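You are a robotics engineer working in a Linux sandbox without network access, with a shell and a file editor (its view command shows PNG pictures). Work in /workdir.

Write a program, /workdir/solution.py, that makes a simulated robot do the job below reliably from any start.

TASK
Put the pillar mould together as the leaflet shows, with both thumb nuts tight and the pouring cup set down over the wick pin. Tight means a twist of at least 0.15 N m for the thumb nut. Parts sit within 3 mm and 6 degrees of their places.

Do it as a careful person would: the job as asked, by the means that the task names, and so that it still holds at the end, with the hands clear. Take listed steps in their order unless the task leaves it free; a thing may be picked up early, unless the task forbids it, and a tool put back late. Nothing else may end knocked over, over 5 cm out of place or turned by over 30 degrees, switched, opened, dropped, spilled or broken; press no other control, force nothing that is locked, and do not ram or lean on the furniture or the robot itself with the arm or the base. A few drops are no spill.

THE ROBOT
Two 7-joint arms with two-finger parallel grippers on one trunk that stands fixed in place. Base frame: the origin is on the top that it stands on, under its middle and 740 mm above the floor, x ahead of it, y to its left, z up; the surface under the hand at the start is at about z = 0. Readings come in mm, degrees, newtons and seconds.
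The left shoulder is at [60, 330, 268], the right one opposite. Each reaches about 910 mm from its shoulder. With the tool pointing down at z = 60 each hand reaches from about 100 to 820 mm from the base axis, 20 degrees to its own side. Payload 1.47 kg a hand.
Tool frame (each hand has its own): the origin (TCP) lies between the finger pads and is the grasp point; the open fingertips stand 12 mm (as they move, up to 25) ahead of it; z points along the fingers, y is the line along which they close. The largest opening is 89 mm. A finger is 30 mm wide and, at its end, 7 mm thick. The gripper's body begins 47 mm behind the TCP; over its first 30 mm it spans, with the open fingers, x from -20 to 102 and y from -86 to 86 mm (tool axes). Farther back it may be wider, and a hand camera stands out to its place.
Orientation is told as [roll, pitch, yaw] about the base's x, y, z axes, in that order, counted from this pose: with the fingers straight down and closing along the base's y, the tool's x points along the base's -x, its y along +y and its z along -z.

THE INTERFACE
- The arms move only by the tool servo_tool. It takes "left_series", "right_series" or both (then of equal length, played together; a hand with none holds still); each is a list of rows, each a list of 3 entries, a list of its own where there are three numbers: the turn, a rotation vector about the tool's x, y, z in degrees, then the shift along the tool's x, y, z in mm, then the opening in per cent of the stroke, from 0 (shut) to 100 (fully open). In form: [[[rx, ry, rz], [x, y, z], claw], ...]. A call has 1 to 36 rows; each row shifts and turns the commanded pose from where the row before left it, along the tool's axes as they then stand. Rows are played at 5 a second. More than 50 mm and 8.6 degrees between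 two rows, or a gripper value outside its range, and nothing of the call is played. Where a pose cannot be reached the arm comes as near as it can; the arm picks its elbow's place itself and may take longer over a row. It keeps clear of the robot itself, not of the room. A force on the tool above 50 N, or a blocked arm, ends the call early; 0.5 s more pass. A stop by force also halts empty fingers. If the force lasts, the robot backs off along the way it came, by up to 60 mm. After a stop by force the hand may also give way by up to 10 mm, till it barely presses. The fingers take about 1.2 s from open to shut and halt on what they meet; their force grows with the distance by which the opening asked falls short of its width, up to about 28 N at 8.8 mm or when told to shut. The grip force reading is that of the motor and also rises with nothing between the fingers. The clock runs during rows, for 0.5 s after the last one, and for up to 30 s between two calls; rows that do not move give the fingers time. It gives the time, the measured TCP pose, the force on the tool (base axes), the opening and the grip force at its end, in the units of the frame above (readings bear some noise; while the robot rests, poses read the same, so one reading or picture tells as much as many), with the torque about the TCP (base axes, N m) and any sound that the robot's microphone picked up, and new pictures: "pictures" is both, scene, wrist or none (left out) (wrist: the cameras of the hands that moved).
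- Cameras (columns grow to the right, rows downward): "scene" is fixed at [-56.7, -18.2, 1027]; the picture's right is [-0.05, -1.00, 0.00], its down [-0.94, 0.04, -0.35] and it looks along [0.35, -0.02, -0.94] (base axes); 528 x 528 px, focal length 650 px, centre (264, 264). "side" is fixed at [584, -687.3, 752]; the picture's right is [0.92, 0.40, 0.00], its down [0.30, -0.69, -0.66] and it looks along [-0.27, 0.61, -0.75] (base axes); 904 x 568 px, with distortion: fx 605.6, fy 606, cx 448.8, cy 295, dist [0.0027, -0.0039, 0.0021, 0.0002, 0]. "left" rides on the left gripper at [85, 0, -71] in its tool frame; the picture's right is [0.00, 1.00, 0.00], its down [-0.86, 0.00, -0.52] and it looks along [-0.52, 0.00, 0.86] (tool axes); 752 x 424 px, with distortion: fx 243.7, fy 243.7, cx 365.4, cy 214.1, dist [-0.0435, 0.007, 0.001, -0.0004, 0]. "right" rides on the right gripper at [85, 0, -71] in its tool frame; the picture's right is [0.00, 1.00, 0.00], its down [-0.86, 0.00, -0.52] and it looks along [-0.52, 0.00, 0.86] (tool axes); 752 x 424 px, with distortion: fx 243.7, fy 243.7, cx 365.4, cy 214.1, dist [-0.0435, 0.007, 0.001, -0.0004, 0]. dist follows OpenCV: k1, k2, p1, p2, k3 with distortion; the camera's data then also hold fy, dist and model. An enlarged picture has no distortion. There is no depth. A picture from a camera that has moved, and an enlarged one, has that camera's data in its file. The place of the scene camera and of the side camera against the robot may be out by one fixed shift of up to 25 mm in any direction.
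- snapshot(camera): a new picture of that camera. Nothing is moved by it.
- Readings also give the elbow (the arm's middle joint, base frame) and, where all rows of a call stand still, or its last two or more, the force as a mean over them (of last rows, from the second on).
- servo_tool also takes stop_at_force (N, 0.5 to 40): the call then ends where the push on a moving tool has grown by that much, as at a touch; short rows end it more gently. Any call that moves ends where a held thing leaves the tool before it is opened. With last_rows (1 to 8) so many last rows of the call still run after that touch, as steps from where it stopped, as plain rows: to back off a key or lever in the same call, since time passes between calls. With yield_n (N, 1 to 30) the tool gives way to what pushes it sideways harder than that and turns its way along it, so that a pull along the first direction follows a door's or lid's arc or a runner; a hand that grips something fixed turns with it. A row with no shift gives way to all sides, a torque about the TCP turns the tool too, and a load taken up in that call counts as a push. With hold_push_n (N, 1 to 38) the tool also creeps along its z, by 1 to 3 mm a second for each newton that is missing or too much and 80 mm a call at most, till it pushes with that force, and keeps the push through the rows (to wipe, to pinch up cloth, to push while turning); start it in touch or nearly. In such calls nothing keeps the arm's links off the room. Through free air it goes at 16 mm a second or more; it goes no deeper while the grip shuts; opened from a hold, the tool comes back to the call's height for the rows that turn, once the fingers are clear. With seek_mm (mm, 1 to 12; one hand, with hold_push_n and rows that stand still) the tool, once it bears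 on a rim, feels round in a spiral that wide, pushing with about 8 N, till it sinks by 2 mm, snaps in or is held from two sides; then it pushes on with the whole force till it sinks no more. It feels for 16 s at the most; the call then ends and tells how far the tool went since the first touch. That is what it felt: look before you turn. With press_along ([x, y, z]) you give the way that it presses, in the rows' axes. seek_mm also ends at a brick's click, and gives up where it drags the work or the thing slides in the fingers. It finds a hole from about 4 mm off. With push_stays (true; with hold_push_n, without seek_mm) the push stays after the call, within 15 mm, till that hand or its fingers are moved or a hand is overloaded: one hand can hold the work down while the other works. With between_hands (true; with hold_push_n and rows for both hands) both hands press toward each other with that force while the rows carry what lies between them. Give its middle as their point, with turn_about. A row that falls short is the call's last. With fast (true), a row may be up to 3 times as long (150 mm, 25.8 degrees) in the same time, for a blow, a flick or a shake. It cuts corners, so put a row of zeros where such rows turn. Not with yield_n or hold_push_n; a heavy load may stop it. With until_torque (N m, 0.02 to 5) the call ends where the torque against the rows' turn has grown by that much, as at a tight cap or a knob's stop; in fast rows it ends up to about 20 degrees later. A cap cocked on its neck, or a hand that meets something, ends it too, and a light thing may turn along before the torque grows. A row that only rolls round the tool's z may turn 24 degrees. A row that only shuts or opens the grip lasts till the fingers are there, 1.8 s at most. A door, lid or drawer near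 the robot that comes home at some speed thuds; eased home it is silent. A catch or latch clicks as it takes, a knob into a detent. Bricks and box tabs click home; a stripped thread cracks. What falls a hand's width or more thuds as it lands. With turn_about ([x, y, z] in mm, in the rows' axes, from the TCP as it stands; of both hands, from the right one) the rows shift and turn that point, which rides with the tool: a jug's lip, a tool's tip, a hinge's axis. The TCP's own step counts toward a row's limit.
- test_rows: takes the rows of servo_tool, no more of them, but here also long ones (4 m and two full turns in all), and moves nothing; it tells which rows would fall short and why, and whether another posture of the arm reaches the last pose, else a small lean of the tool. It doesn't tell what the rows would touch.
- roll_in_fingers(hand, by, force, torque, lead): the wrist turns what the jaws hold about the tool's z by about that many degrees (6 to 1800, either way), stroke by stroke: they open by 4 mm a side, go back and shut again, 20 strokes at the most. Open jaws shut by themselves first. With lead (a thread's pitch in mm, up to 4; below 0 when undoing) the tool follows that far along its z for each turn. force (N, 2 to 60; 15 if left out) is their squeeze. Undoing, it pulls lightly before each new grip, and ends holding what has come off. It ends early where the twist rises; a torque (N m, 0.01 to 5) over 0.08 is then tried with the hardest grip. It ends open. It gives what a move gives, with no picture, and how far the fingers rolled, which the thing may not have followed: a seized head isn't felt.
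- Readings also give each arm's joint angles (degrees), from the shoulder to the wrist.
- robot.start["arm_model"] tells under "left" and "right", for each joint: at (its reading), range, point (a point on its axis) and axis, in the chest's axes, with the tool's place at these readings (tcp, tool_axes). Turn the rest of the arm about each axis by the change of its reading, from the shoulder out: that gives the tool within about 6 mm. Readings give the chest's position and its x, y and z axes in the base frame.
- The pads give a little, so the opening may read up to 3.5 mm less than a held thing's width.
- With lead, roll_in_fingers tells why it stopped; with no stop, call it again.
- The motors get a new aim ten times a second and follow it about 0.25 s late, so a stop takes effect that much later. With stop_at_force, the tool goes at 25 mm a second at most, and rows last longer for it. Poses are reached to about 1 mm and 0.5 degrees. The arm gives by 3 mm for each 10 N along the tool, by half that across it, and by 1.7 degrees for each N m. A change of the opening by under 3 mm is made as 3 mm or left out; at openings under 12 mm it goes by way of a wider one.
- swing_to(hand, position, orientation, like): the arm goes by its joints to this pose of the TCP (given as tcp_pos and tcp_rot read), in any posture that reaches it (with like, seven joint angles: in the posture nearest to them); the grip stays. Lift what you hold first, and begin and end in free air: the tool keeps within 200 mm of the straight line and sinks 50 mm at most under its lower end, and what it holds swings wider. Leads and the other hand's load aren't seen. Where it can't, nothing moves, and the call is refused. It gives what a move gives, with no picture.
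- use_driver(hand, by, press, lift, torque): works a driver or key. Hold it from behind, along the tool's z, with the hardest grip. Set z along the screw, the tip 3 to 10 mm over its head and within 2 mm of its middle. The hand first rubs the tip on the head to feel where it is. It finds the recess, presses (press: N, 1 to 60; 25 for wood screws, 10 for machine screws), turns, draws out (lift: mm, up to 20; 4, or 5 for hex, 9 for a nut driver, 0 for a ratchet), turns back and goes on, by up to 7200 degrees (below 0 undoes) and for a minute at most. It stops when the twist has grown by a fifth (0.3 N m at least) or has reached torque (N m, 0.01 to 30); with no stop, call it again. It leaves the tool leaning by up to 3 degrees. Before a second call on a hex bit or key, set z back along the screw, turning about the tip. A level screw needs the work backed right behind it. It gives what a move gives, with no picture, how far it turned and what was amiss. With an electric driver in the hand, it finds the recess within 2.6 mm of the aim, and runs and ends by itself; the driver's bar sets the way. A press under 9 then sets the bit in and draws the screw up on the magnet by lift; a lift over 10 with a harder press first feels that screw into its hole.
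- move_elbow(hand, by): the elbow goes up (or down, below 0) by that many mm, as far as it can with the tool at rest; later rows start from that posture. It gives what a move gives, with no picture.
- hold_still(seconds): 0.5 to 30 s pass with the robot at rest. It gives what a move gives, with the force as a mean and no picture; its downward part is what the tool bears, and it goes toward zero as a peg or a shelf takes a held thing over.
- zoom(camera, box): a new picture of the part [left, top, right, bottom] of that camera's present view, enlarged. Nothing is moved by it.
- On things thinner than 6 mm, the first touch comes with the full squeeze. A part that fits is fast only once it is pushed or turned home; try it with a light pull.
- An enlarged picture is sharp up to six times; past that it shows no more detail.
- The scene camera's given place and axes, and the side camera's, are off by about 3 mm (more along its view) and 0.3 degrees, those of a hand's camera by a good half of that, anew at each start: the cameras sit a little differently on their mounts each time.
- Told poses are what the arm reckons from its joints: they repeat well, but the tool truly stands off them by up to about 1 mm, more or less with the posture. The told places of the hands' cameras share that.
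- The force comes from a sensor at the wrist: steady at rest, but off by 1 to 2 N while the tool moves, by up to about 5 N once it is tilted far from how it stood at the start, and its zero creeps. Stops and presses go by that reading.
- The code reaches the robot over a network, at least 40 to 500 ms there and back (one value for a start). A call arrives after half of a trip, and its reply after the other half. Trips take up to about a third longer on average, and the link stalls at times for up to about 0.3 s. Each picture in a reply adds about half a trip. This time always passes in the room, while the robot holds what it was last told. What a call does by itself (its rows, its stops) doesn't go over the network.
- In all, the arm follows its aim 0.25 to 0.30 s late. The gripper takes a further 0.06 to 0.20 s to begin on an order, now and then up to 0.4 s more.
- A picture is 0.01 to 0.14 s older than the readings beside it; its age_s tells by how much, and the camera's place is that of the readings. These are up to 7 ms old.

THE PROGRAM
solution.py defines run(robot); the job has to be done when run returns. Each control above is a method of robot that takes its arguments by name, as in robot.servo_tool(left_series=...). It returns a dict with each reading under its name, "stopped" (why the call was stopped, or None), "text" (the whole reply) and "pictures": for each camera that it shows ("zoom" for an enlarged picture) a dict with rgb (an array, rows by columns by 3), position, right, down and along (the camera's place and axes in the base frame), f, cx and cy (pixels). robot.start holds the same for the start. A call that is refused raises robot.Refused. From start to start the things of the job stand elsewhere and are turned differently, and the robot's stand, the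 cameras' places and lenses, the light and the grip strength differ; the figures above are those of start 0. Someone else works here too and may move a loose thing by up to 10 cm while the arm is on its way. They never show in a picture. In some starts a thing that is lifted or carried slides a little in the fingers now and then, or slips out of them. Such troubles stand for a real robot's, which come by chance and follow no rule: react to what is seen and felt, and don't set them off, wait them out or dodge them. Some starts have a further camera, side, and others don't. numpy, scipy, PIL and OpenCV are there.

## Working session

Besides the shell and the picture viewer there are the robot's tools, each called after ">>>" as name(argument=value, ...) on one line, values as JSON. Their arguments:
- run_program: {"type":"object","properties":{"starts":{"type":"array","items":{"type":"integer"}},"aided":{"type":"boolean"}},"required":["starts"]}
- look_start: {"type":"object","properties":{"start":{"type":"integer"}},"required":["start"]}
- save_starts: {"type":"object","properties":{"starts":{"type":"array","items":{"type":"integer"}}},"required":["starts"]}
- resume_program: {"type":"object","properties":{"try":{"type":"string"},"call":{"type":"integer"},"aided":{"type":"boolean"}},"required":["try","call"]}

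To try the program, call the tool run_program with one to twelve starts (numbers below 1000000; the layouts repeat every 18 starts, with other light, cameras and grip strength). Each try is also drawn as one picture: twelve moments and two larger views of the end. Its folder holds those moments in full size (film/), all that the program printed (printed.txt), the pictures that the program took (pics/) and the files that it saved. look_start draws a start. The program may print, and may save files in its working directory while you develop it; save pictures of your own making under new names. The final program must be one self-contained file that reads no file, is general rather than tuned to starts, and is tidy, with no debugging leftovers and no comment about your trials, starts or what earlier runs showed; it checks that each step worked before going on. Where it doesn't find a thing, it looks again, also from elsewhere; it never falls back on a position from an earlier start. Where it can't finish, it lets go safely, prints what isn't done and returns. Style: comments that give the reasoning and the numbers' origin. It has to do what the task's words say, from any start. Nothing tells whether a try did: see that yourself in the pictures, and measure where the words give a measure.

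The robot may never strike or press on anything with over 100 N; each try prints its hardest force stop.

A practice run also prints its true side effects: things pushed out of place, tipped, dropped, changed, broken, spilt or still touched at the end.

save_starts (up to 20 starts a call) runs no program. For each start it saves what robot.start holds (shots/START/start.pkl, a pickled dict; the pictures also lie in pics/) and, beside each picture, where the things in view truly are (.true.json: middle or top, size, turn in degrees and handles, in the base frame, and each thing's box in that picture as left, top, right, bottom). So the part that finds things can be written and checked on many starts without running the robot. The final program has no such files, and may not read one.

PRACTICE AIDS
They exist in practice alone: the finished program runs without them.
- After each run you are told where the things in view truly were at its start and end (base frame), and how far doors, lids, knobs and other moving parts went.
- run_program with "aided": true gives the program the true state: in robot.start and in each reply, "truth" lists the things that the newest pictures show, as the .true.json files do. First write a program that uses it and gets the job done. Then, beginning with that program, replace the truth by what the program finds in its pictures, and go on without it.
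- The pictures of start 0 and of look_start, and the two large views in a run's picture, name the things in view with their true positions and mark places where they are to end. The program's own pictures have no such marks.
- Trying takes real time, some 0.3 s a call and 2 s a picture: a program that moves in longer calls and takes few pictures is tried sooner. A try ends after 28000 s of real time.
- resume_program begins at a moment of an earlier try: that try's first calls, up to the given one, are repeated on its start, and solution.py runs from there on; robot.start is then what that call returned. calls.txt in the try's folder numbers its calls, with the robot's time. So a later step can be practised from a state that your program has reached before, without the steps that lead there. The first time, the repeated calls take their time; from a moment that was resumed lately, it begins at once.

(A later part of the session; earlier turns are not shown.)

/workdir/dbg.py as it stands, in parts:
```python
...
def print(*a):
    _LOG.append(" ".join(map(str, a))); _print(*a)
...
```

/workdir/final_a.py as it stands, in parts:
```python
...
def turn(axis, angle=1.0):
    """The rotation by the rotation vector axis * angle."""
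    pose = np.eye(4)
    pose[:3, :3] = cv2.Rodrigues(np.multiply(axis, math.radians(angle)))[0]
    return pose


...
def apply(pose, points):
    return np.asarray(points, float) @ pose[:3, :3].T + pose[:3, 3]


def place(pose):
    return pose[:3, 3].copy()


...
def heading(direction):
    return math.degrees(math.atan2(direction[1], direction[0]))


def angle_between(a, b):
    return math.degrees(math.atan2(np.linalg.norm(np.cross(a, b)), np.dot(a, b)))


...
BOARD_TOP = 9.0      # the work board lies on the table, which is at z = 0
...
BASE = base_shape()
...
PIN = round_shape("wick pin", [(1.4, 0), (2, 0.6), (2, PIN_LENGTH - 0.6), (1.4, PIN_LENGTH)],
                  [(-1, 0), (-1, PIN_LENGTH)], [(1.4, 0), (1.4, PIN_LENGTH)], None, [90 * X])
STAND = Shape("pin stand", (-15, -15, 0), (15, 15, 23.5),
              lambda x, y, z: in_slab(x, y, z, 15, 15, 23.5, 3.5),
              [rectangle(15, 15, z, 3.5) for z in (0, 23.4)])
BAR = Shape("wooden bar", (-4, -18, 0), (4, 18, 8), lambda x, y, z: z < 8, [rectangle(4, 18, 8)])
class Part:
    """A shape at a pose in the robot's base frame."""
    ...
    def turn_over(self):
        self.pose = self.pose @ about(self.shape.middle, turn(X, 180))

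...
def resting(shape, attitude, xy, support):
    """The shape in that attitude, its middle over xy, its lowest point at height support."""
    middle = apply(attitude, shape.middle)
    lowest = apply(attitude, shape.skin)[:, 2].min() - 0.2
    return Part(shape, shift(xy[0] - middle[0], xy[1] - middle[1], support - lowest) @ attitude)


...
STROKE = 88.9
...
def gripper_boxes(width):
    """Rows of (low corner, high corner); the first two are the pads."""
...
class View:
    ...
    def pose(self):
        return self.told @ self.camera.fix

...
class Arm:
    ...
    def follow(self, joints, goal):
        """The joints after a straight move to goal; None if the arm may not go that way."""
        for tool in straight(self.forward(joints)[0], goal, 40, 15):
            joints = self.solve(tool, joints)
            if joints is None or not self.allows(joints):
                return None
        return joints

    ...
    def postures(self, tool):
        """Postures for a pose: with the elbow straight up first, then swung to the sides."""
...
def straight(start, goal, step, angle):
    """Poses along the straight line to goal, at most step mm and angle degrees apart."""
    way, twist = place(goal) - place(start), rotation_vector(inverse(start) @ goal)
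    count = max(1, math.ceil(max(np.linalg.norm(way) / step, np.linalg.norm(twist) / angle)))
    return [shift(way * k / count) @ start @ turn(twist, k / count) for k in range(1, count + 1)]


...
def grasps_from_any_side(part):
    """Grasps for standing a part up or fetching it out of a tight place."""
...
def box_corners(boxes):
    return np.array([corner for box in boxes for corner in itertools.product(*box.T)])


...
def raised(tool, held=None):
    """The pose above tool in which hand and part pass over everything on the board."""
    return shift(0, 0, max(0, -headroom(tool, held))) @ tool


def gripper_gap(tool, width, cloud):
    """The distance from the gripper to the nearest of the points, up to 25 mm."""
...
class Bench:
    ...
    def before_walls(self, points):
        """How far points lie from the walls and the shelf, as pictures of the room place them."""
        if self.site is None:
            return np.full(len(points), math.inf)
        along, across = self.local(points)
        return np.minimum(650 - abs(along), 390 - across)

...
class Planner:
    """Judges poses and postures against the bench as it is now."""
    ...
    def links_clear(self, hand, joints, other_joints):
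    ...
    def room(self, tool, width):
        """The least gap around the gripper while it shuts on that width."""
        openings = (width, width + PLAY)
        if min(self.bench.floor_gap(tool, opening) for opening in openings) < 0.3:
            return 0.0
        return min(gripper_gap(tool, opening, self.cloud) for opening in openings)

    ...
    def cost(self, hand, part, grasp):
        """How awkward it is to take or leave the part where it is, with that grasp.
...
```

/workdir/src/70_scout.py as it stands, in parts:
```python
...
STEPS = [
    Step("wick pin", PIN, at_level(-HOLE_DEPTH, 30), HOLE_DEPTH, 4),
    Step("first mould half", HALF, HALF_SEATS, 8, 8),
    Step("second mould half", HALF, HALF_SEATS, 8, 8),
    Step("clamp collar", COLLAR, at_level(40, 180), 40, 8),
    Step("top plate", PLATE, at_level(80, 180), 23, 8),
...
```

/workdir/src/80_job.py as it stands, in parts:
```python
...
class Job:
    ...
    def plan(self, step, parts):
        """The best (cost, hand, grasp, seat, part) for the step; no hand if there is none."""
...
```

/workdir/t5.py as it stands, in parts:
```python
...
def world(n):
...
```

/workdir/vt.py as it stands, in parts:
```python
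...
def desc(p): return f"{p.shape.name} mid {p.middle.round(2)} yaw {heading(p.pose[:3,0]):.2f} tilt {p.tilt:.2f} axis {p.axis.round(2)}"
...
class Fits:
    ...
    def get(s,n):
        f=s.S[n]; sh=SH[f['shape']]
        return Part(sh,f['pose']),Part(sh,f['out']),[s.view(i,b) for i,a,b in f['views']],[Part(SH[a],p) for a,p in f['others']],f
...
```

```bash
cd /workdir && sed -n 175,247p src/20_shapes.py; cat src/40_motion.py
```

```text
BAR = Shape("wooden bar", (-4, -18, 0), (4, 18, 8), lambda x, y, z: z < 8, [rectangle(4, 18, 8)])


class Part:
    """A shape at a pose in the robot's base frame."""

    def __init__(self, shape, pose):
        self.shape, self.pose = shape, pose
        self.views = []  # from all round, if it took such to make out how it lies

    def turn_over(self):
        self.pose = self.pose @ about(self.shape.middle, turn(X, 180))

    def moved(self, motion):
        return Part(self.shape, motion @ self.pose)

    @property
    def middle(self):
        return apply(self.pose, self.shape.middle)

    @property
    def axis(self):
        return self.pose[:3, 2]

    @property
    def tilt(self):
        return angle_between(self.axis, Z)

    @property
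    def skin(self):
        return apply(self.pose, self.shape.skin)

    @property
    def corners(self):
        return apply(self.pose, list(itertools.product(*zip(self.shape.low, self.shape.high))))


def resting(shape, attitude, xy, support):
    """The shape in that attitude, its middle over xy, its lowest point at height support."""
    middle = apply(attitude, shape.middle)
    lowest = apply(attitude, shape.skin)[:, 2].min() - 0.2
    return Part(shape, shift(xy[0] - middle[0], xy[1] - middle[1], support - lowest) @ attitude)


# ----------------------------------------------------------------------------------------
# The gripper, as boxes in its tool frame, measured in pictures taken square-on
# ----------------------------------------------------------------------------------------

STROKE = 88.9
CAMERA = np.array([85.0, 0.0, -71.0])


def tip_reach(width):
    """How far the fingertips stand ahead of the TCP: they swing on links 55 mm long."""
    return math.sqrt(55 ** 2 - (width / 2 - 8) ** 2) - 30


def gripper_boxes(width):
    """Rows of (low corner, high corner); the first two are the pads."""
    tip, inner = tip_reach(width), width / 2
    finger = [(15, 0, 7, 0, 39), (8, 7, 14, 8, 39), (12, 2, 19, 39, 56), (6, 8, 32, 50, 62),
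              (6, 8, 47, 58, 85)]  # half width in x; outward from the pad; back from the tip
    boxes = [[(-w, min(s * (inner + a), s * (inner + b)), tip - d),
              (w, max(s * (inner + a), s * (inner + b)), tip - c)]
             for w, a, b, c, d in finger for s in (1, -1)]
    boxes += [[(-22, -50, -80), (28, 50, -47)],      # palm
              [(-38, -50, -250), (38, 50, -80)],     # body and flange
              [(-51, -18, -118), (-22, 18, -76)],    # box on the side away from the camera
              [(69, -14, -102), (103, 14, -64)],     # camera
              [(38, -7, -125), (75, 7, -88)]]        # its rod
    return np.array(boxes, float)


# ----------------------------------------------------------------------------------------
# Arms and hands
# ----------------------------------------------------------------------------------------

class Arm:
    """An arm's kinematics, from the model that the robot gives of it."""

    # A wall may stand 200 mm beside a shoulder (y = 330); the elbow's housing is 115 mm thick.
    ELBOW_SPREAD = 400.0
    JOINT_MARGIN = 8.0

    def __init__(self, model, chest):
        self.at, self.range = np.array(model["at"]), np.array(model["range"])
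        self.points = apply(chest, model["point"])
        self.axes = unit(np.array(model["axis"]) @ chest[:3, :3].T)
        self.tool = chest @ from_axes(model["tcp"], *model["tool_axes"])
        self.shoulder = self.points[0]

    def forward(self, joints):
        """The tool's pose, and a point on each joint's axis and that axis."""
        pose, points, axes = np.eye(4), [], []
        for point, axis, angle in zip(self.points, self.axes, joints - self.at):
            points.append(pose[:3, :3] @ point + pose[:3, 3])
            axes.append(pose[:3, :3] @ axis)
            step = turn(axis, angle)
            step[:3, 3] = point - step[:3, :3] @ point
            pose = pose @ step
        return pose @ self.tool, np.array(points), np.array(axes)

    def solve(self, tool, seed, fixed=()):
        """The joints that reach the pose with the least change from seed, as rows do; or None."""
        joints, lever = np.array(seed, float), 300.0  # mm that count as much as one radian
        for _ in range(25):
            pose, points, axes = self.forward(joints)
            twist = cv2.Rodrigues(tool[:3, :3] @ pose[:3, :3].T)[0].ravel()
            error = np.r_[place(tool) - place(pose), lever * twist]
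            if np.linalg.norm(error) < 0.5:
                return joints
            jacobian = np.r_[np.cross(axes, place(pose) - points).T, lever * axes.T]
            jacobian[:, list(fixed)] = 0
            step = np.degrees(jacobian.T @ np.linalg.solve(jacobian @ jacobian.T + 100 * np.eye(6),
                                                           error))
            joints += step * min(1, 30 / abs(step).max())
        return None

    def follow(self, joints, goal):
        """The joints after a straight move to goal; None if the arm may not go that way."""
        for tool in straight(self.forward(joints)[0], goal, 40, 15):
            joints = self.solve(tool, joints)
            if joints is None or not self.allows(joints):
                return None
        return joints

    def slack(self, joints):
        """Degrees left to the nearest joint's end."""
        return np.minimum(joints - self.range[:, 0], self.range[:, 1] - joints).min()

    def allows(self, joints):
        spheres = self.spheres(joints)
        # The forearm's corner is 30 mm slimmer than the elbow.
        spread = max(abs(spheres[3, 1]), abs(spheres[4, 1]) - 30)
        # A wrist that is turned over would have to swing wide to get anywhere else, and an
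        # upper arm that lies back level folds the gripper into the shoulder.
        return (self.slack(joints) > self.JOINT_MARGIN and spread < self.ELBOW_SPREAD
                and abs(joints[4]) < 115 and joints[1] > -85)

    def spheres(self, joints):
        """The links as rows of (x, y, z, radius): shoulder to elbow (3), corner (4) to flange."""
        tool, points, axes = self.forward(joints)
        corner = points[4] + axes[4] * ((points[3] - points[4]) @ axes[4])
        centres = np.vstack([np.linspace(points[0], points[3], 4),
                             np.linspace(corner, points[4], 5),
                             apply(tool, [(0, 0, -320), (0, 0, -250), (0, 0, -180)])])
        # Radii from pictures of the arm. The first two include the margin that the robot
        # keeps between one arm and the other.
        return np.c_[centres, [132, 115, 85, 100, 75, 60, 60, 70, 75, 62, 62, 55]]

    def postures(self, tool):
        """Postures for a pose: with the elbow straight up first, then swung to the sides."""
        flange = apply(tool, (0, 0, -260)) - self.shoulder
        if np.linalg.norm(flange) > 720:  # upper arm 298, forearm 351, wrist 76
            return
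        bearing = heading(flange) * np.sign(self.axes[0, 2])
        upright = tool[2, 2] < -0.95
        for swivel in (0, 15, -15, 35, -35):
            for wrist in [(0, 60)] if upright else [(0, 60), (80, 60), (-80, 60), (0, -40)]:
                joints = self.solve(tool, [bearing, -10, swivel, 120, *wrist, 0], fixed=[2])
                if joints is not None:
                    joints[[0, 4, 6]] = wrap(joints[[0, 4, 6]])
                    if self.allows(joints):
                        yield joints


def straight(start, goal, step, angle):
    """Poses along the straight line to goal, at most step mm and angle degrees apart."""
    way, twist = place(goal) - place(start), rotation_vector(inverse(start) @ goal)
    count = max(1, math.ceil(max(np.linalg.norm(way) / step, np.linalg.norm(twist) / angle)))
    return [shift(way * k / count) @ start @ turn(twist, k / count) for k in range(1, count + 1)]


class Hand:
    """One arm with its gripper and camera: its newest readings and its simple moves."""

    def __init__(self, robot, name):
        start = robot.start
        self.robot, self.name, self.side = robot, name, 1 if name == "left" else -1
        self.arm = Arm(start["arm_model"][name],
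                       from_axes(start["chest position"], *start["chest axes"]))
        self.load = None       # what it holds: a Load
        self.lost_at = None    # where it was when it last lost a load
        self.read(start)
        self.aim = self.pose   # the commanded pose, from which rows count
        self.claw = 100.0
        self.shunned = []      # poses at which it has failed
        self.camera = Camera(name)
        self.lens = View(start["pictures"][name], self.camera)
        self.mount = inverse(self.pose) @ self.lens.told

    def own(self, x, y, z, yaw):
        """A pose with the fingers down, given for the left hand and mirrored for the right."""
        return pointing_down((x, y * self.side, z), yaw * self.side)

    def read(self, reply):
        def reading(key):
            return np.array(reply[f"{self.name}_{key}"], float)

        roll, pitch, yaw = reading("tcp_rot")
        self.pose = (shift(reading("tcp_pos")) @ turn(Z, yaw) @ turn(Y, pitch) @ turn(X, roll)
                     @ FINGERS_DOWN)
        self.joints, self.width = reading("joint angles"), float(reading("width"))
        self.force = reading("ft_force")
        self.stopped, self.rested = reply["stopped"], False
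        # Empty fingers shut further; even on the thin pin they have 4 mm to go.
        if self.load and (self.width < self.load.width - 2.5 or self.told_of_loss()):
            load, self.load, self.aim = self.load, None, self.pose
            self.lost_at = place(self.pose)
            # Left to themselves, the fingers might shut on a stud or the wick pin.
            self.set_opening(load.grasp.width + PLAY)
            raise Setback(f"the {load.shape.name} has slipped out of the fingers")
        return reply

    def told_of_loss(self):
        """The robot's own word of a loss may come a call after the fingers have shown it."""
        return "left the tool" in str(self.stopped)

    def series(self, poses):
        steps = [inverse(a) @ b for a, b in zip([self.aim, *poses], poses)]
        rows = [[rotation_vector(step).tolist(), place(step).tolist(), self.claw] for step in steps]
        return {f"{self.name}_series": rows}

    def play(self, poses, **options):
        """Go through the poses; False if the touch that was asked for ended the move early."""
        for first in range(0, len(poses), 36):  # the most rows in a call
            batch = poses[first:first + 36]
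            reply = self.read(self.robot.servo_tool(**self.series(batch), **options))
            fell_short = "out of reach" in reply["text"]
            self.aim = self.pose if self.stopped or fell_short else batch[-1]
            if fell_short:
                self.shunned.append(poses[-1])
                raise OutOfReach(f"the {self.name} arm fell short of a pose")
            if self.told_of_loss():
                return self.play(straight(self.aim, poses[-1], 5, 3), **options)
            if self.stopped and "as much as was asked" in self.stopped:
                return False
            if self.stopped:
                raise Setback(f"the {self.name} hand was stopped: {self.stopped}")
        return True

    def shuns(self, tool):
        """Whether the hand has failed at about that pose, or straight above or below it."""
        return any(alike(tool, at_height(pose, tool[2, 3]), 15, 15) for pose in self.shunned)

    def reaches(self, goal):
        """Ask the robot whether a straight move to goal is open to this arm."""
        reply = self.robot.test_rows(**self.series(straight(self.aim, goal, 35, 7)))
        return "every row is in reach" in reply["text"]

    def move(self, goal):
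        """A straight move through free air, in rows well within the 50 mm and 8.6 degrees."""
        for _ in range(3):
            self.play(straight(self.aim, goal, 35, 7))
            if alike(self.pose, goal, 2.2, 1.3):  # what friction in the joints may leave
                return
            self.aim = self.pose  # a push or a roll has moved the commanded pose

    def feel(self, goal, force, step=5.0):
        """A straight, slow move that ends at a touch; True if it got all the way.

        The force reading wavers by 1 to 2 N in motion, so 2 to 4 N is the lightest sure touch.
        """
        return self.play(straight(self.aim, goal, step, 3), stop_at_force=force)

    def home_in(self, goal, point, force):
        """Come down the last few mm to goal so that point (tool frame) is right over its place.

        Friction leaves the joints up to 1 mm short, so each step adds what the one before
        left undone. Returns that correction, for going on downward; None after a touch.
        """
        bias, target = np.eye(4), apply(goal, point)
        for height in (6, 4, 2, 0):
            if not self.feel(bias @ shift(0, 0, height) @ goal, force):
                return None
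            miss = 0.8 * (target - apply(self.pose, point))
            twist = 0.8 * rotation_vector(goal @ inverse(self.pose))[2]
            bias = shift(*miss[:2], 0) @ about(target, turn(Z, twist)) @ bias
        return bias

    def swing(self, goal, joints):
        """Go to the posture by the joints; False if the robot finds no way there."""
        yaw, pitch, roll = Rotation.from_matrix((goal @ FINGERS_DOWN)[:3, :3]).as_euler("ZYX", True)
        try:
            self.read(self.robot.swing_to(hand=self.name, position=place(goal).tolist(),
                                          orientation=[roll, pitch, yaw], like=joints.tolist()))
        except self.robot.Refused:
            return False
        self.aim = self.pose if self.stopped else goal
        if self.told_of_loss():
            return self.swing(goal, joints)
        if self.stopped:
            raise Setback(f"the {self.name} arm was stopped: {self.stopped}")
        return True

    def set_opening(self, width):
        self.claw = min(100.0, 100 * width / STROKE)
        self.play([self.aim])

    def roll(self, by, torque):
        """Screw down what stands between the fingers; True once it takes that torque."""
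        self.read(self.robot.roll_in_fingers(hand=self.name, by=by, torque=torque,
                                             lead=THREAD_PITCH))
        self.aim, self.claw = self.pose, 100 * self.width / STROKE
        slipping = re.search(r"strokes slip, at about ([\d.]+)", str(self.stopped))
        return ("rose to the torque" in str(self.stopped)
                or bool(slipping) and float(slipping[1]) > 0.85 * torque)

    def rest(self, seconds=0.5):
        """The arm creeps on by some tenths of a millimetre after a call; wait that out."""
        if not self.rested:
            self.read(self.robot.hold_still(seconds=seconds))
            self.rested = True

    def view(self, picture):
        """Pictures and TCP readings disagree by about 1 mm; rows go by the readings."""
        tool = told_pose(picture) @ inverse(self.mount)  # its axes have more digits
        tool[:3, 3] = place(self.pose)
        return View({**picture, "position": place(tool @ self.mount)}, self.camera, tool,
                    self.width, self.lens.gain)

    def look_around(self):
        self.rest()
        return self.view(self.robot.snapshot(camera=self.name)["pictures"][self.name])

    def faces(self, point):
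        """Whether the point is well within the camera's view."""
        self.lens.told = self.pose @ self.mount
        return self.lens.in_frame(self.lens.project(point), 30)

    def look_at(self, points, margin):
        """An enlarged picture of the points, with margin mm around them."""
        self.rest()
        self.lens.told = self.pose @ self.mount
        return self.view(enlarge(self.robot, self.lens, points, margin))
```

```bash
cd /workdir && cat /tmp/bash_jobs.1000/7b88d88dd8fc/stdout | tail -8; ps aux --sort=-%cpu | head -5; sed -n 60,124p src/10_head.py | head -5; grep -n "STEPS = " -A22 src/*.py | cut -c1-140
```

```text
            for v in views: ims.append(cropped(overlay(v,[b],others),v,b) if crop else overlay(v,[b],others))
        tile(ims,out,cols,w)
def cropped(im,v,p,m=25):
    px=v.project(p.skin); lo=np.clip(px.min(0)-m,0,v.size).astype(int); hi=np.clip(px.max(0)+m,0,v.size).astype(int)
    return im[lo[1]:hi[1],lo[0]:hi[0]] if (hi-lo).min()>10 else im
def tile(ims,out='/workdir/v/f.png',cols=3,h=420):
    ims=[cv2.resize(i,None,fx=min(h/i.shape[0],1.8*h/i.shape[1]),fy=min(h/i.shape[0],1.8*h/i.shape[1]),interpolation=cv2.INTER_AREA if i.shape[0]>h else cv2.INTER_CUBIC) for i in ims]
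    rows=[np.hstack([np.pad(i,((0,h+2-i.shape[0]),(0,3),(0,0))) for i in ims[k:k+cols]]) for k in range(0,len(ims),cols)]
USER       PID %CPU %MEM    VSZ   RSS TTY      STAT START   TIME COMMAND
root         1  0.6  0.3  67820 15304 ?        S<Ll 00:17   4:15 /process_api --firecracker-init --addr 0.0.0.0:2024 --max-ws-buffer-size 32768 --block-local-connections --log-vsock-port 5002 --control-vsock-port 5001 --listen-vsock-port 2024 --tcp-readiness-only --auth-required
root      2898  0.4  0.0      0     0 ?        I    01:54   2:43 [kdamond.0]

def inverse(pose):
    return np.linalg.inv(pose)


src/30_vision.py:123:SIGHT_STEPS = np.r_[0.3, 0.6, 1, 1.5, 2.2, 3, 4, 5.5, np.arange(7, 200, 2.0)]
src/30_vision.py-124-
src/30_vision.py-125-
src/30_vision.py-126-def visible_edges(part, view, others):
src/30_vision.py-127-    """Edge samples of a part that the view shows: points and tangents, in the base frame."""
src/30_vision.py-128-    samples = part.shape.edges_from(apply(inverse(part.pose), view.eye))
src/30_vision.py-129-    points, tangents = apply(part.pose, samples[:, :3]), samples[:, 3:] @ part.pose[:3, :3].T
src/30_vision.py-130-    keep = view.in_frame(view.project(points)) & ~view.behind_gripper(points)
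src/30_vision.py-131-    for blocker in (part, *others):
src/30_vision.py-132-        index = np.flatnonzero(keep)
src/30_vision.py-133-        keep[index] = ~crosses(blocker, points[index], unit(view.eye - points[index]), SIGHT_STEPS)
src/30_vision.py-134-    return points[keep], tangents[keep]
src/30_vision.py-135-
src/30_vision.py-136-
src/30_vision.py-137-class Edges:
src/30_vision.py-138-    """The visible edge samples of a part in a view, each with the picture's edges near it.
src/30_vision.py-139-
src/30_vision.py-140-    With by_colour only the silhouette counts, and only where the part's colour ends the
src/30_vision.py-141-    right way round: that finds the part from far off. Without, any change of shade does.
src/30_vision.py-142-    """
src/30_vision.py-143-
src/30_vision.py-144-    PEAKS = 4
src/30_vision.py-145-
--
src/70_scout.py:23:STEPS = [
src/70_scout.py-24-    Step("wick pin", PIN, at_level(-HOLE_DEPTH, 30), HOLE_DEPTH, 4),
src/70_scout.py-25-    Step("first mould half", HALF, HALF_SEATS, 8, 8),
src/70_scout.py-26-    Step("second mould half", HALF, HALF_SEATS, 8, 8),
src/70_scout.py-27-    Step("clamp collar", COLLAR, at_level(40, 180), 40, 8),
src/70_scout.py-28-    Step("top plate", PLATE, at_level(80, 180), 23, 8),
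src/70_scout.py-29-    Step("first thumb nut", NUT, at_level(88 + THREAD_LENGTH, 30, STUD_SPAN), 8.5, 10),
src/70_scout.py-30-    Step("second thumb nut", NUT, at_level(88 + THREAD_LENGTH, 30, -STUD_SPAN), 8.5, 10),
src/70_scout.py-31-    Step("pouring cup", CUP, at_level(81, 30), 29, 4),
src/70_scout.py-32-]
src/70_scout.py-33-
src/70_scout.py-34-
src/70_scout.py-35-# ----------------------------------------------------------------------------------------
src/70_scout.py-36-# Finding things
src/70_scout.py-37-# ----------------------------------------------------------------------------------------
src/70_scout.py-38-
src/70_scout.py-39-class Scout:
src/70_scout.py-40-    """Keeps the picture of the bench up to date."""
src/70_scout.py-41-
src/70_scout.py-42-    def __init__(self, rig):
src/70_scout.py-43-        self.rig, self.bench, self.hands = rig, rig.bench, rig.hands
src/70_scout.py-44-        self.disproved = []  # parts as they were wrongly thought to lie
src/70_scout.py-45-        self.patches = []    # (colour, place) of what the last survey could not make out
```

```bash
cd /workdir && kill 13763; cat > t30.py <<'EOF'
from t5 import *
for n in map(int, sys.argv[1:]):
    job=world(n); b=job.bench
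    old=[p for p in b.loose if p.shape is PIN][0]; b.loose.remove(old)
    p=resting(PIN,turn(Z,0)@turn(X,90),(433,b.site[1,3]+105),9); b.loose.append(p)
    pl=Planner(b,p); step=STEPS[0]
    gs=grasps_from_any_side(p)
    print(n, place(b.base.pose).round(), len(gs))
    t0=time.process_time()
    for g in gs:
        if abs(g.tip[:2]).max()>0.01 or round(g.tip[2]) not in (107,): continue
        lean=angle_between((p.pose@g.pose)[:3,2],-Z)
        t=b.base.pose@step.seats[0]@g.pose
        out=[]
        for hand in job.hands:
            for seat in step.seats:
                c=pl.cost(hand,Part(PIN,b.base.pose@seat),g)
                if c<1e9: out.append(f"{hand.name[0]}{heading((b.base.pose@seat@g.pose)[:3,2]):.0f}:{c:.0f}")
        print(f"  tip {g.tip.round()} lean {lean:.0f} seatlean {angle_between(t[:3,2],-Z):.0f} cam {'up' if t[2,0]>0 else 'down'} gc {g.cost:.1f}", out, flush=True)
    print('cpu',time.process_time()-t0)
EOF
timeout 500 python3 t30.py 15 16
```

```text
15 [313.  80.   9.] 264
  tip [  0.   0. 107.] lean 60 seatlean 150 cam down gc 4.3 []
  tip [  0.   0. 107.] lean 60 seatlean 150 cam up gc 4.3 []
  tip [  0.   0. 107.] lean 45 seatlean 135 cam down gc 3.3 []
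  tip [  0.   0. 107.] lean 45 seatlean 135 cam up gc 3.3 []
  tip [  0.   0. 107.] lean 30 seatlean 120 cam down gc 2.6 []
  tip [  0.   0. 107.] lean 30 seatlean 120 cam up gc 2.6 []
  tip [  0.   0. 107.] lean 15 seatlean 105 cam down gc 2.1 []
  tip [  0.   0. 107.] lean 15 seatlean 105 cam up gc 2.1 []
  tip [  0.   0. 107.] lean 0 seatlean 90 cam down gc 2.0 []
  tip [  0.   0. 107.] lean 0 seatlean 90 cam up gc 2.0 []
  tip [  0.   0. 107.] lean 15 seatlean 75 cam down gc 2.1 ['l-90:5', 'l90:5']
  tip [  0.   0. 107.] lean 15 seatlean 75 cam up gc 2.1 ['r90:5', 'l-90:6', 'l90:6']
  tip [  0.   0. 107.] lean 30 seatlean 60 cam down gc 2.6 ['r60:7', 'r90:3', 'r120:6', 'r150:1', 'l-150:1', 'l-120:6', 'l-90:4', 'l90:2', 'l120:6', 'l150:1']
  tip [  0.   0. 107.] lean 30 seatlean 60 cam up gc 2.6 ['r60:7', 'r90:3', 'r120:6', 'r150:1', 'l-150:2', 'l-120:6', 'l-90:4', 'l90:4', 'l120:8', 'l150:4']
  tip [  0.   0. 107.] lean 45 seatlean 45 cam down gc 3.3 ['r-180:1', 'r-150:2', 'r-90:2', 'r0:1', 'r30:1', 'r90:2', 'r120:2', 'r150:1', 'l-180:1', 'l-150:1', 'l-120:2', 'l-90:2', 'l30:1', 'l60:1', 'l90:1', 'l120:1', 'l150:1']
  tip [  0.   0. 107.] lean 45 seatlean 45 cam up gc 3.3 ['r180:2', 'r-150:3', 'r-90:3', 'r-0:1', 'r30:1', 'r60:2', 'r90:2', 'r120:2', 'r150:1', 'l180:2', 'l-150:1', 'l-120:2', 'l-90:2', 'l30:1', 'l60:2', 'l90:2', 'l120:3', 'l150:2']
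  tip [  0.   0. 107.] lean 60 seatlean 30 cam down gc 4.2 ['r-180:1', 'r-150:1', 'r-120:1', 'r-90:1', 'r-60:1', 'r-30:1', 'r-0:1', 'r30:1', 'r60:2', 'r90:1', 'r120:1', 'r150:1', 'l-180:1', 'l-150:1', 'l-120:1', 'l-90:2', 'l-60:3', 'l-0:2', 'l30:1', 'l60:1', 'l90:1', 'l120:1', 'l150:1']
  tip [  0.   0. 107.] lean 60 seatlean 30 cam up gc 4.2 ['r-180:1', 'r-150:2', 'r-90:2', 'r-60:1', 'r-30:1', 'r-0:1', 'r30:1', 'r60:1', 'r90:1', 'r120:1', 'r150:1', 'l-180:2', 'l-150:1', 'l-120:1', 'l-90:2', 'l-60:3', 'l-30:3', 'l-0:2', 'l30:1', 'l60:1', 'l90:2']
cpu 8.449930451
16 [313. -20.   9.] 264
  tip [  0.   0. 107.] lean 60 seatlean 150 cam down gc 4.3 []
  tip [  0.   0. 107.] lean 60 seatlean 150 cam up gc 4.3 []
  tip [  0.   0. 107.] lean 45 seatlean 135 cam down gc 3.3 []
  tip [  0.   0. 107.] lean 45 seatlean 135 cam up gc 3.3 []
  tip [  0.   0. 107.] lean 30 seatlean 120 cam down gc 2.6 []
  tip [  0.   0. 107.] lean 30 seatlean 120 cam up gc 2.6 []
  tip [  0.   0. 107.] lean 15 seatlean 105 cam down gc 2.1 []
  tip [  0.   0. 107.] lean 15 seatlean 105 cam up gc 2.1 []
  tip [  0.   0. 107.] lean 0 seatlean 90 cam down gc 2.0 []
  tip [  0.   0. 107.] lean 0 seatlean 90 cam up gc 2.0 []
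  tip [  0.   0. 107.] lean 15 seatlean 75 cam down gc 2.1 ['r-90:5', 'r90:5', 'l-90:5', 'l90:5']
  tip [  0.   0. 107.] lean 15 seatlean 75 cam up gc 2.1 ['r-90:5', 'r90:6', 'l-90:6', 'l90:5']
  tip [  0.   0. 107.] lean 30 seatlean 60 cam down gc 2.6 ['r-150:1', 'r-120:6', 'r-90:2', 'r90:3', 'r120:6', 'r150:1', 'l-150:1', 'l-120:6', 'l-90:3', 'l90:3', 'l150:1']
  tip [  0.   0. 107.] lean 30 seatlean 60 cam up gc 2.6 ['r-150:3', 'r-120:7', 'r-90:4', 'r-30:1', 'r30:3', 'r90:3', 'r120:6', 'r150:1', 'l-150:1', 'l-120:6', 'l-90:3', 'l-30:3', 'l90:4', 'l150:3']
  tip [  0.   0. 107.] lean 45 seatlean 45 cam down gc 3.3 ['r-180:1', 'r-150:1', 'r-120:1', 'r-90:1', 'r-60:1', 'r-30:1', 'r30:2', 'r60:3', 'r90:2', 'r120:2', 'r150:1', 'l-180:1', 'l-150:1', 'l-120:2', 'l-90:2', 'l-30:2', 'l30:1', 'l90:1', 'l120:2', 'l150:1']
  tip [  0.   0. 107.] lean 45 seatlean 45 cam up gc 3.3 ['r180:2', 'r-150:3', 'r-120:3', 'r-90:2', 'r-60:2', 'r-30:1', 'r30:2', 'r60:3', 'r90:2', 'r120:2', 'r150:1', 'l180:2', 'l-150:1', 'l-120:2', 'l-90:2', 'l-30:2', 'l30:1', 'l90:2', 'l120:3', 'l150:3']
  tip [  0.   0. 107.] lean 60 seatlean 30 cam down gc 4.2 ['r-180:1', 'r-150:1', 'r-120:1', 'r-90:1', 'r-60:1', 'r-30:1', 'r-0:1', 'r60:2', 'r90:1', 'r120:1', 'r150:1', 'l-180:1', 'l-150:1', 'l-120:1', 'l-90:1', 'l-60:2', 'l-30:2', 'l-0:1', 'l30:1', 'l60:1', 'l90:1', 'l120:1', 'l150:1']
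  tip [  0.   0. 107.] lean 60 seatlean 30 cam up gc 4.2 ['r-180:1', 'r-150:3', 'r-90:2', 'r-60:1', 'r-30:1', 'r-0:1', 'r30:2', 'r60:2', 'r90:1', 'r120:1', 'r150:1', 'l-180:1', 'l-150:1', 'l-120:1', 'l-90:1', 'l-60:2', 'l-30:2', 'l-0:1', 'l30:1', 'l60:1', 'l90:2', 'l150:3']
cpu 9.100388394
```

```bash
cd /workdir && ./L 56_69 "STAGING" 200 | head -12; cat > t31.py <<'EOF'
from t5 import *
run=sys.argv[1]; n=int(run.split('_')[1])%18
F=Fits(run); ks=[k for k,f in F.S.items() if f['who']=='staging']
for k in ks[:int(sys.argv[2])]:
    a,_,_,others,f=F.get(k)
    job=world(n); b=job.bench
    b.loose=[o for o in others if o.shape not in (BASE,STAND,BAR)]+[a]; b.props=[o for o in others if o.shape in (STAND,BAR)]
    b.base=[o for o in others if o.shape is BASE][0]
    for flip in range(2):
        t=time.process_time(); c,h,g,seat,_=job.plan(STEPS[0],[a])
        print(k,desc(a),c,h and h.name, f'cpu {time.process_time()-t:.1f}',flush=True); a.turn_over()
EOF
timeout 500 python3 t31.py 56_69 4
```

```text
   STAGING wick pin (438.76,36.64,10.49) yaw -109.90 tilt 90.00 -> right w4 c2.0 wick pin (213.26,95.17,10.49) yaw -135.61 tilt 90.00 cpu 2
   STAGING wick pin (213.26,95.17,10.49) yaw -135.61 tilt 90.00 -> right w4 c2.0 wick pin (433.26,95.24,10.49) yaw -44.39 tilt 90.00 cpu 1
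   STAGING wick pin (433.26,95.24,10.49) yaw -44.39 tilt 90.00 -> left w4 c2.0 wick pin (433.26,95.24,10.49) yaw -0.61 tilt 90.00 cpu 1
   STAGING wick pin (433.26,95.24,10.49) yaw -0.61 tilt 90.00 -> right w4 c2.0 wick pin (433.26,95.24,10.49) yaw -44.39 tilt 90.00 cpu 1
   STAGING wick pin (433.26,95.24,10.49) yaw -44.39 tilt 90.00 -> left w4 c2.0 wick pin (433.26,95.24,10.49) yaw -0.61 tilt 90.00 cpu 1
   STAGING wick pin (433.26,95.24,10.49) yaw -0.61 tilt 90.00 -> right w4 c2.0 wick pin (433.26,95.24,10.49) yaw -44.39 tilt 90.00 cpu 1
   STAGING wick pin (434.09,93.91,10.49) yaw -44.33 tilt 90.00 -> right w4 c2.0 wick pin (433.27,65.24,10.49) yaw -44.39 tilt 90.00 cpu 1
   STAGING wick pin (433.27,65.24,10.49) yaw -44.39 tilt 90.00 -> left w4 c2.0 wick pin (433.23,185.24,10.49) yaw 179.39 tilt 90.00 cpu 1
   STAGING wick pin (433.23,185.24,10.49) yaw 179.39 tilt 90.00 -> left w4 c2.0 wick pin (433.23,185.24,10.49) yaw 0.61 tilt 90.00 cpu 1
   STAGING wick pin (439.30,283.04,10.51) yaw 179.82 tilt 90.00 -> left w4 c2.0 wick pin (433.23,185.24,10.51) yaw -178.48 tilt 90.00 cpu 1
   STAGING wick pin (433.23,185.24,10.51) yaw -178.48 tilt 90.00 -> left w4 c2.0 wick pin (433.23,185.24,10.51) yaw -1.52 tilt 90.00 cpu 1
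   STAGING wick pin (433.23,185.24,10.51) yaw -1.52 tilt 90.00 -> left w4 c2.0 wick pin (433.23,185.24,10.51) yaw -178.48 tilt 90.00 cpu 1
80 wick pin mid [438.76  36.64  10.49] yaw -109.90 tilt 90.00 axis [ 0.94 -0.34 -0.  ] inf None cpu 2.1
80 wick pin mid [438.76  36.64  10.49] yaw -109.90 tilt 90.00 axis [-0.94  0.34  0.  ] inf None cpu 4.8
87 wick pin mid [213.26  95.17  10.49] yaw -135.61 tilt 90.00 axis [-0.7   0.71  0.  ] inf None cpu 3.6
87 wick pin mid [213.26  95.17  10.49] yaw -135.61 tilt 90.00 axis [ 0.7  -0.71 -0.  ] inf None cpu 2.6
91 wick pin mid [433.26  95.24  10.49] yaw -44.39 tilt 90.00 axis [0.7  0.71 0.  ] inf None cpu 4.3
91 wick pin mid [433.26  95.24  10.49] yaw -44.39 tilt 90.00 axis [-0.7  -0.71  0.  ] inf None cpu 3.6
95 wick pin mid [433.26  95.24  10.49] yaw -0.61 tilt 90.00 axis [-0.01 -1.    0.  ] inf None cpu 4.8
95 wick pin mid [433.26  95.24  10.49] yaw -0.61 tilt 90.00 axis [ 0.01  1.   -0.  ] inf None cpu 4.9
```

```bash
cd /workdir && cat > t32.py <<'EOF'
from t5 import *
def why(pl,hand,part,g):
    tool=part.pose@g.pose
    gap=pl.room(tool,g.width)
    if gap<=1.2: return 'room'
    top=raised(tool,part); bench=pl.bench
    corners = apply(tool, box_corners(gripper_boxes(STROKE)))
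    if corners[:,0].min()<-20: return 'behind'
    if bench.before_walls(corners).min()<15: return 'wall'
    if any(gripper_gap(pose, STROKE, bench.columns[hand]) == 0 for pose in straight(top, tool, 50, 90) + [top]): return 'column'
    r='noIK'
    for joints in hand.arm.postures(top):
        low=hand.arm.follow(joints,tool)
        if low is None:
            if r=='noIK': r='nofollow'
            continue
        if all(pl.links_clear(hand,q,hand.other.parked) for q in (joints,low)): return 'OK'
        q=low if not pl.links_clear(hand,low,hand.other.parked) else joints
        spheres = hand.arm.spheres(q)[2:]; others = hand.other.arm.spheres(hand.other.parked)
        gaps = np.linalg.norm(spheres[:, None, :3] - others[:, :3], axis=2) - others[:, 3]
        c,rad=spheres[:,:3],spheres[:,3]
        M=np.array([gaps.min(1), pl.tree.query(c)[0], c[:,2]-BOARD_TOP, bench.before_walls(c)])-rad
        i,j=np.unravel_index(M.argmin(),M.shape)
        r=f"{['arm','cloud','floor','walls'][i]}{j+2}:{M.min():.0f}"
    return r
if __name__=='__main__':
  for n in map(int, sys.argv[1:]):
    job=world(n); b=job.bench
    old=[p for p in b.loose if p.shape is PIN][0]; b.loose.remove(old)
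    p=resting(PIN,turn(Z,0)@turn(X,90),(433,b.site[1,3]+105),9); b.loose.append(p)
    pl=Planner(b,p); step=STEPS[0]
    gs=[g for g in grasps_from_any_side(p) if abs(g.tip[:2]).max()<0.01 and round(g.tip[2])==120 and angle_between((p.pose@g.pose)[:3,2],-Z)<1]
    print(n, place(b.base.pose).round())
    for g in gs:
        t=b.base.pose@step.seats[0]@g.pose
        for hand in job.hands:
            print('  cam','up' if t[2,0]>0 else 'dn',hand.name[0],' '.join(f"{heading((b.base.pose@seat@g.pose)[:3,2]):.0f}={why(pl,hand,Part(PIN,b.base.pose@seat),g)}" for seat in step.seats),flush=True)
EOF
timeout 500 python3 t32.py 15 16 12 0
```

```text
15 [313.  80.   9.]
  cam dn r -180=room -150=room -120=room -90=noIK -60=room -30=column -0=room 30=room 60=room 90=nofollow 120=room 150=room
  cam dn l -180=room -150=room -120=room -90=OK -60=room -30=column -0=room 30=room 60=room 90=OK 120=room 150=room
  cam up r -180=room -150=room -120=room -90=noIK -60=room -30=column -0=room 30=room 60=room 90=cloud8:-37 120=room 150=room
  cam up l -180=room -150=room -120=room -90=nofollow -60=room -30=column -0=room 30=room 60=room 90=OK 120=room 150=room
16 [313. -20.   9.]
  cam dn r -180=room -150=room -120=room -90=OK -60=room -30=room -0=room 30=noIK 60=room 90=OK 120=room 150=room
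  cam dn l -180=room -150=room -120=room -90=OK -60=room -30=room -0=room 30=cloud4:-61 60=room 90=nofollow 120=room 150=room
  cam up r -180=room -150=room -120=room -90=OK -60=room -30=room -0=room 30=nofollow 60=room 90=cloud8:-37 120=room 150=room
  cam up l -180=room -150=room -120=room -90=floor8:-23 -60=room -30=room -0=room 30=cloud4:-61 60=room 90=nofollow 120=room 150=room
12 [363.  80.   9.]
  cam dn r -180=room -150=room -120=room -90=noIK -60=room -30=cloud3:-56 -0=cloud3:-77 30=room 60=room 90=OK 120=room 150=room
  cam dn l -180=room -150=room -120=room -90=OK -60=room -30=noIK -0=cloud9:-12 30=room 60=room 90=OK 120=room 150=room
  cam up r -180=room -150=room -120=room -90=noIK -60=room -30=cloud3:-56 -0=cloud3:-77 30=room 60=room 90=cloud8:-34 120=room 150=room
  cam up l -180=room -150=room -120=room -90=floor8:-27 -60=room -30=noIK -0=cloud3:-61 30=room 60=room 90=OK 120=room 150=room
0 [363. -70.   9.]
  cam dn r -180=room -150=room -120=room -90=cloud9:-0 -60=room -30=OK -0=cloud9:-21 30=noIK 60=room 90=OK 120=room 150=room
  cam dn l -180=room -150=room -120=room -90=cloud9:-0 -60=room -30=noIK -0=cloud5:-45 30=cloud4:-55 60=room 90=noIK 120=room 150=room
  cam up r -180=room -150=room -120=room -90=cloud9:-0 -60=room -30=OK -0=room 30=room 60=room 90=cloud8:-32 120=room 150=room
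  cam up l -180=room -150=room -120=room -90=floor8:-27 -60=room -30=cloud3:-65 -0=room 30=room 60=room 90=noIK 120=room 150=room
```

```bash
cd /workdir && for d in runs/0{18,19,20,51,56}_start*; do echo -n "$d: "; grep -E "feel<(insert|home_in)" $d/log.txt | awk '$NF ~ /stop=2|TOUCH/' | grep -E "stop=2" | awk '{print $4,$5,$6}' | tr '\n' ';' | cut -c1-200; echo; done; grep -l "wick pin has slipped" runs/*/printed.txt | tr '\n' ' '
```

```text
runs/018_start12: L (346.7,81.9,144.3) (-0.3,59.8,-158.9);

runs/018_start13: L (369.1,-116.0,107.3) (-0.1,-59.8,-162.7);

runs/018_start16: L (330.0,-18.0,73.8) (0.4,60.0,33.2);

runs/019_start12: 
runs/019_start13: L (344.4,-115.2,77.6) (0.3,34.9,179.5);

runs/019_start16: 
runs/019_start21: 
runs/019_start22: 
runs/019_start23: L (376.9,77.7,101.4) (0.1,-59.9,-164.4);

runs/020_start12: R (377.0,81.2,73.3) (0.1,60.1,-28.5);

runs/020_start13: L (369.0,-100.0,137.9) (51.0,90.0,102.6);

runs/020_start16: L (290.5,-23.4,70.8) (0.2,59.8,-153.9);

runs/020_start21: R (352.9,84.8,116.2) (0.1,44.8,-167.3);

runs/020_start22: L (387.3,78.6,104.8) (-0.3,-60.0,172.6);

runs/020_start24: 
runs/051_start60: R (357.2,-106.7,146.1) (-89.5,90.0,40.4);

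runs/051_start61: R (373.8,-93.8,154.8) (0.1,-74.9,127.0);

runs/051_start62: L (320.9,11.3,146.4) (46.5,-89.8,42.5);

runs/051_start63: L (338.2,27.2,145.3) (-151.6,-90.0,176.2);

runs/051_start64: L (383.0,32.4,109.2) (0.2,-45.2,169.9);

runs/051_start65: L (295.1,14.6,106.2) (0.1,-59.8,27.2);

runs/056_start66: R (350.1,78.6,153.2) (1.5,-75.1,-7.5);

runs/056_start67: L (345.8,-126.5,96.4) (-170.6,89.9,9.7);

runs/056_start68: L (317.9,88.2,142.9) (0.1,-1.1,-90.2);

runs/056_start69: 
runs/056_start70: 
runs/017_start13/printed.txt runs/018_start13/printed.txt runs/019_start13/printed.txt runs/019_start16/printed.txt runs/019_start21/printed.txt runs/019_start22/printed.txt runs/019_start23/printed.txt runs/020_start13/printed.txt runs/020_start21/printed.txt runs/020_start22/printed.txt runs/020_start24/printed.txt runs/036_start44/printed.txt runs/051_start60/printed.txt runs/051_start61/printed.txt runs/051_start62/printed.txt runs/051_start64/printed.txt runs/056_start66/printed.txt runs/056_start67/printed.txt runs/056_start68/printed.txt runs/056_start69/printed.txt runs/056_start70/printed.txt 
```

```bash
cd /workdir && for s in src_028 src_046; do grep -n "def holds" -A42 $s/50_bench.py | grep -nE "PIN|corner|11.5" ; done; for r in 20_12 20_16 20_21 20_22 51_61 51_64 51_65 56_66 51_60 51_62; do echo "== $r"; ./L $r "NOTED.*wick pin.*tilt (9|8|7|10)|STAGING wick|set_opening<pick.*w[34]\.[0-9]" 170 | head -5; done
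```

```text
14:71-    if shape is PIN:
31:88-                # With their corners the pads get down to a low rim, and in beside a wall.
32:89-                tips += [tips[-1] + way * np.cross(closing, approach) for way in (11.5, -11.5)]
15:68-    if shape is PIN:
32:85-                # With their corners the pads get down to a low rim, and in beside a wall.
33:86-                tips += [tips[-1] + way * np.cross(closing, approach) for way in (11.5, -11.5)]
== 20_12
#56 t104 set_opening<pick L (414.4,230.1,127.3) (0.0,-0.1,179.8) F(0.0,0.4,0.3) Tz0.01 w4.1
   NOTED examine<hunt wick pin (549.48,84.86,10.46) yaw 0.09 tilt 89.97 truth [([404.0, -39.0, 33.0], -169.0, 96)]
   STAGING wick pin (549.48,84.86,10.46) yaw 0.09 tilt 90.03 -> none cpu 0
   NOTED examine<hunt wick pin (548.77,210.53,13.89) yaw 179.99 tilt 89.96 truth [([404.0, -39.0, 33.0], -169.0, 96)]
   STAGING wick pin (548.77,210.53,13.89) yaw 179.99 tilt 90.04 -> none cpu 1
== 20_16
#56 t101 set_opening<pick L (363.5,130.2,127.5) (-0.1,0.0,-119.4) F(-0.1,-0.2,0.1) Tz0.0 w4.1
   NOTED examine<hunt wick pin (381.37,1.48,29.42) yaw -114.22 tilt 71.68 truth [([381.0, 2.0, 30.0], -72.0, 108)]
#165 t287 set_opening<pick L (404.0,1.5,38.2) (0.0,-11.9,1.1) F(0.3,-0.1,0.6) Tz0.01 w4.1
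== 20_21
#57 t101 set_opening<pick L (413.3,230.7,127.8) (0.0,0.0,120.2) F(-0.4,0.0,0.0) Tz0.01 w3.9
   NOTED examine<hunt wick pin (361.71,188.54,35.73) yaw 130.43 tilt 89.42 truth [([362.0, 189.0, 36.0], -52.0, 89)]
#156 t261 set_opening<pick L (342.6,172.8,51.4) (0.0,-44.1,39.7) F(-0.3,-2.5,-0.8) Tz0.15 w3.9
   NOTED recognise<survey wick pin (362.43,188.09,37.02) yaw 129.50 tilt 89.94 truth [([362.0, 188.0, 36.0], -52.0, 89)]
#202 t340 set_opening<pick R (342.9,173.1,51.4) (0.0,-44.5,39.4) F(-0.2,0.1,-0.4) Tz-0.03 w3.9
== 20_22
#57 t87 set_opening<pick L (413.1,229.6,127.8) (-0.1,-0.2,149.8) F(-0.1,-0.3,0.5) Tz0.01 w4.1
   NOTED examine<hunt wick pin (353.32,205.20,22.97) yaw 128.23 tilt 77.97 truth [([353.0, 205.0, 23.0], 147.0, 102)]
#158 t223 set_opening<pick L (362.7,212.6,42.0) (-0.1,18.3,36.6) F(0.2,-0.5,0.2) Tz-0.02 w4.1
== 51_61
#58 t91 set_opening<pick L (413.5,81.5,127.4) (0.2,0.0,90.0) F(0.1,0.4,-0.1) Tz-0.01 w3.8
   NOTED examine<hunt wick pin (351.71,46.50,10.99) yaw 96.64 tilt 90.00 truth [([352.0, 45.0, 11.0], 97.0, 90)]
   NOTED examine<doubt wick pin (351.68,46.60,10.64) yaw -83.40 tilt 90.00 truth [([352.0, 45.0, 11.0], 97.0, 90)]
   STAGING wick pin (351.68,46.60,10.64) yaw -83.40 tilt 90.00 -> right w4 c2.0 wick pin (262.47,124.70,10.64) yaw 52.96 tilt 90.00 cpu 2
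#167 t281 set_opening<pick R (324.5,42.5,33.6) (0.0,0.0,7.1) F(0.5,0.1,1.3) Tz-0.03 w3.8
== 51_64
#57 t86 set_opening<pick L (413.3,180.4,127.5) (-0.1,0.0,-150.0) F(0.2,0.1,0.5) Tz-0.01 w4.2
   NOTED examine<hunt wick pin (400.59,122.18,36.15) yaw 161.88 tilt 89.58 truth [([400.0, 122.0, 37.0], 161.0, 88)]
#137 t227 set_opening<pick L (406.2,141.8,49.2) (-0.1,46.0,72.1) F(0.1,-0.7,0.1) Tz-0.08 w4.2
== 51_65
#58 t115 set_opening<pick L (363.6,181.6,128.0) (0.2,-0.1,59.9) F(0.7,-0.2,0.0) Tz-0.01 w4.0
   NOTED examine<hunt wick pin (401.71,59.10,25.34) yaw -69.22 tilt 75.54 truth [([402.0, 59.0, 26.0], -67.0, 104)]
#147 t295 set_opening<pick L (389.7,56.7,43.9) (-0.1,15.6,-168.3) F(0.6,0.1,-0.2) Tz-0.01 w4.0
== 56_66
#57 t84 set_opening<pick L (413.8,230.3,127.0) (0.1,0.0,150.0) F(0.2,-0.1,0.3) Tz0.0 w4.0
   STAGING wick pin (382.29,171.36,32.51) yaw -122.18 tilt 69.23 -> left w4 c2.0 wick pin (482.53,124.94,13.69) yaw -38.17 tilt 90.00 cpu 3
#140 t211 set_opening<pick L (388.9,198.7,41.0) (0.0,-5.8,-103.5) F(-0.3,0.1,0.2) Tz0.01 w4.0
   STAGING wick pin (482.53,124.94,10.99) yaw -38.17 tilt 90.00 -> right w4 c2.0 wick pin (482.12,-265.06,10.99) yaw 38.17 tilt 90.00 cpu 1
#164 t261 set_opening<pick R (453.7,91.2,33.8) (0.1,-0.1,-128.2) F(1.1,-1.1,1.2) Tz0.03 w4.0
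== 51_60
#57 t106 set_opening<pick R (414.0,30.6,127.4) (0.2,0.1,150.4) F(0.2,-0.4,-0.4) Tz0.01 w3.9
   NOTED examine<hunt wick pin (448.64,33.46,10.89) yaw -24.01 tilt 90.00 truth [([448.0, 33.0, 11.0], 156.0, 90)]
#141 t258 set_opening<pick R (472.1,85.4,33.4) (0.0,0.0,-113.8) F(0.7,-0.6,1.6) Tz0.03 w3.9
== 51_62
#56 t106 set_opening<pick L (363.9,180.4,127.5) (-0.1,0.0,30.0) F(0.0,0.1,0.1) Tz0.0 w4.1
   NOTED examine<hunt wick pin (386.03,105.25,10.99) yaw 18.43 tilt 90.00 truth [([385.0, 105.0, 11.0], 18.0, 90)]
   STAGING wick pin (386.03,105.25,10.99) yaw 18.43 tilt 90.00 -> right w4 c2.0 wick pin (433.33,-44.87,10.99) yaw -38.04 tilt 90.00 cpu 1
#139 t262 set_opening<pick R (393.7,79.7,33.9) (0.1,0.1,-72.2) F(-0.3,0.2,2.1) Tz0.03 w4.1
   STAGING wick pin (433.33,-44.87,10.99) yaw -38.04 tilt 90.00 -> left w4 c2.0 wick pin (433.33,-44.87,10.99) yaw 38.04 tilt 90.00 cpu 1
```

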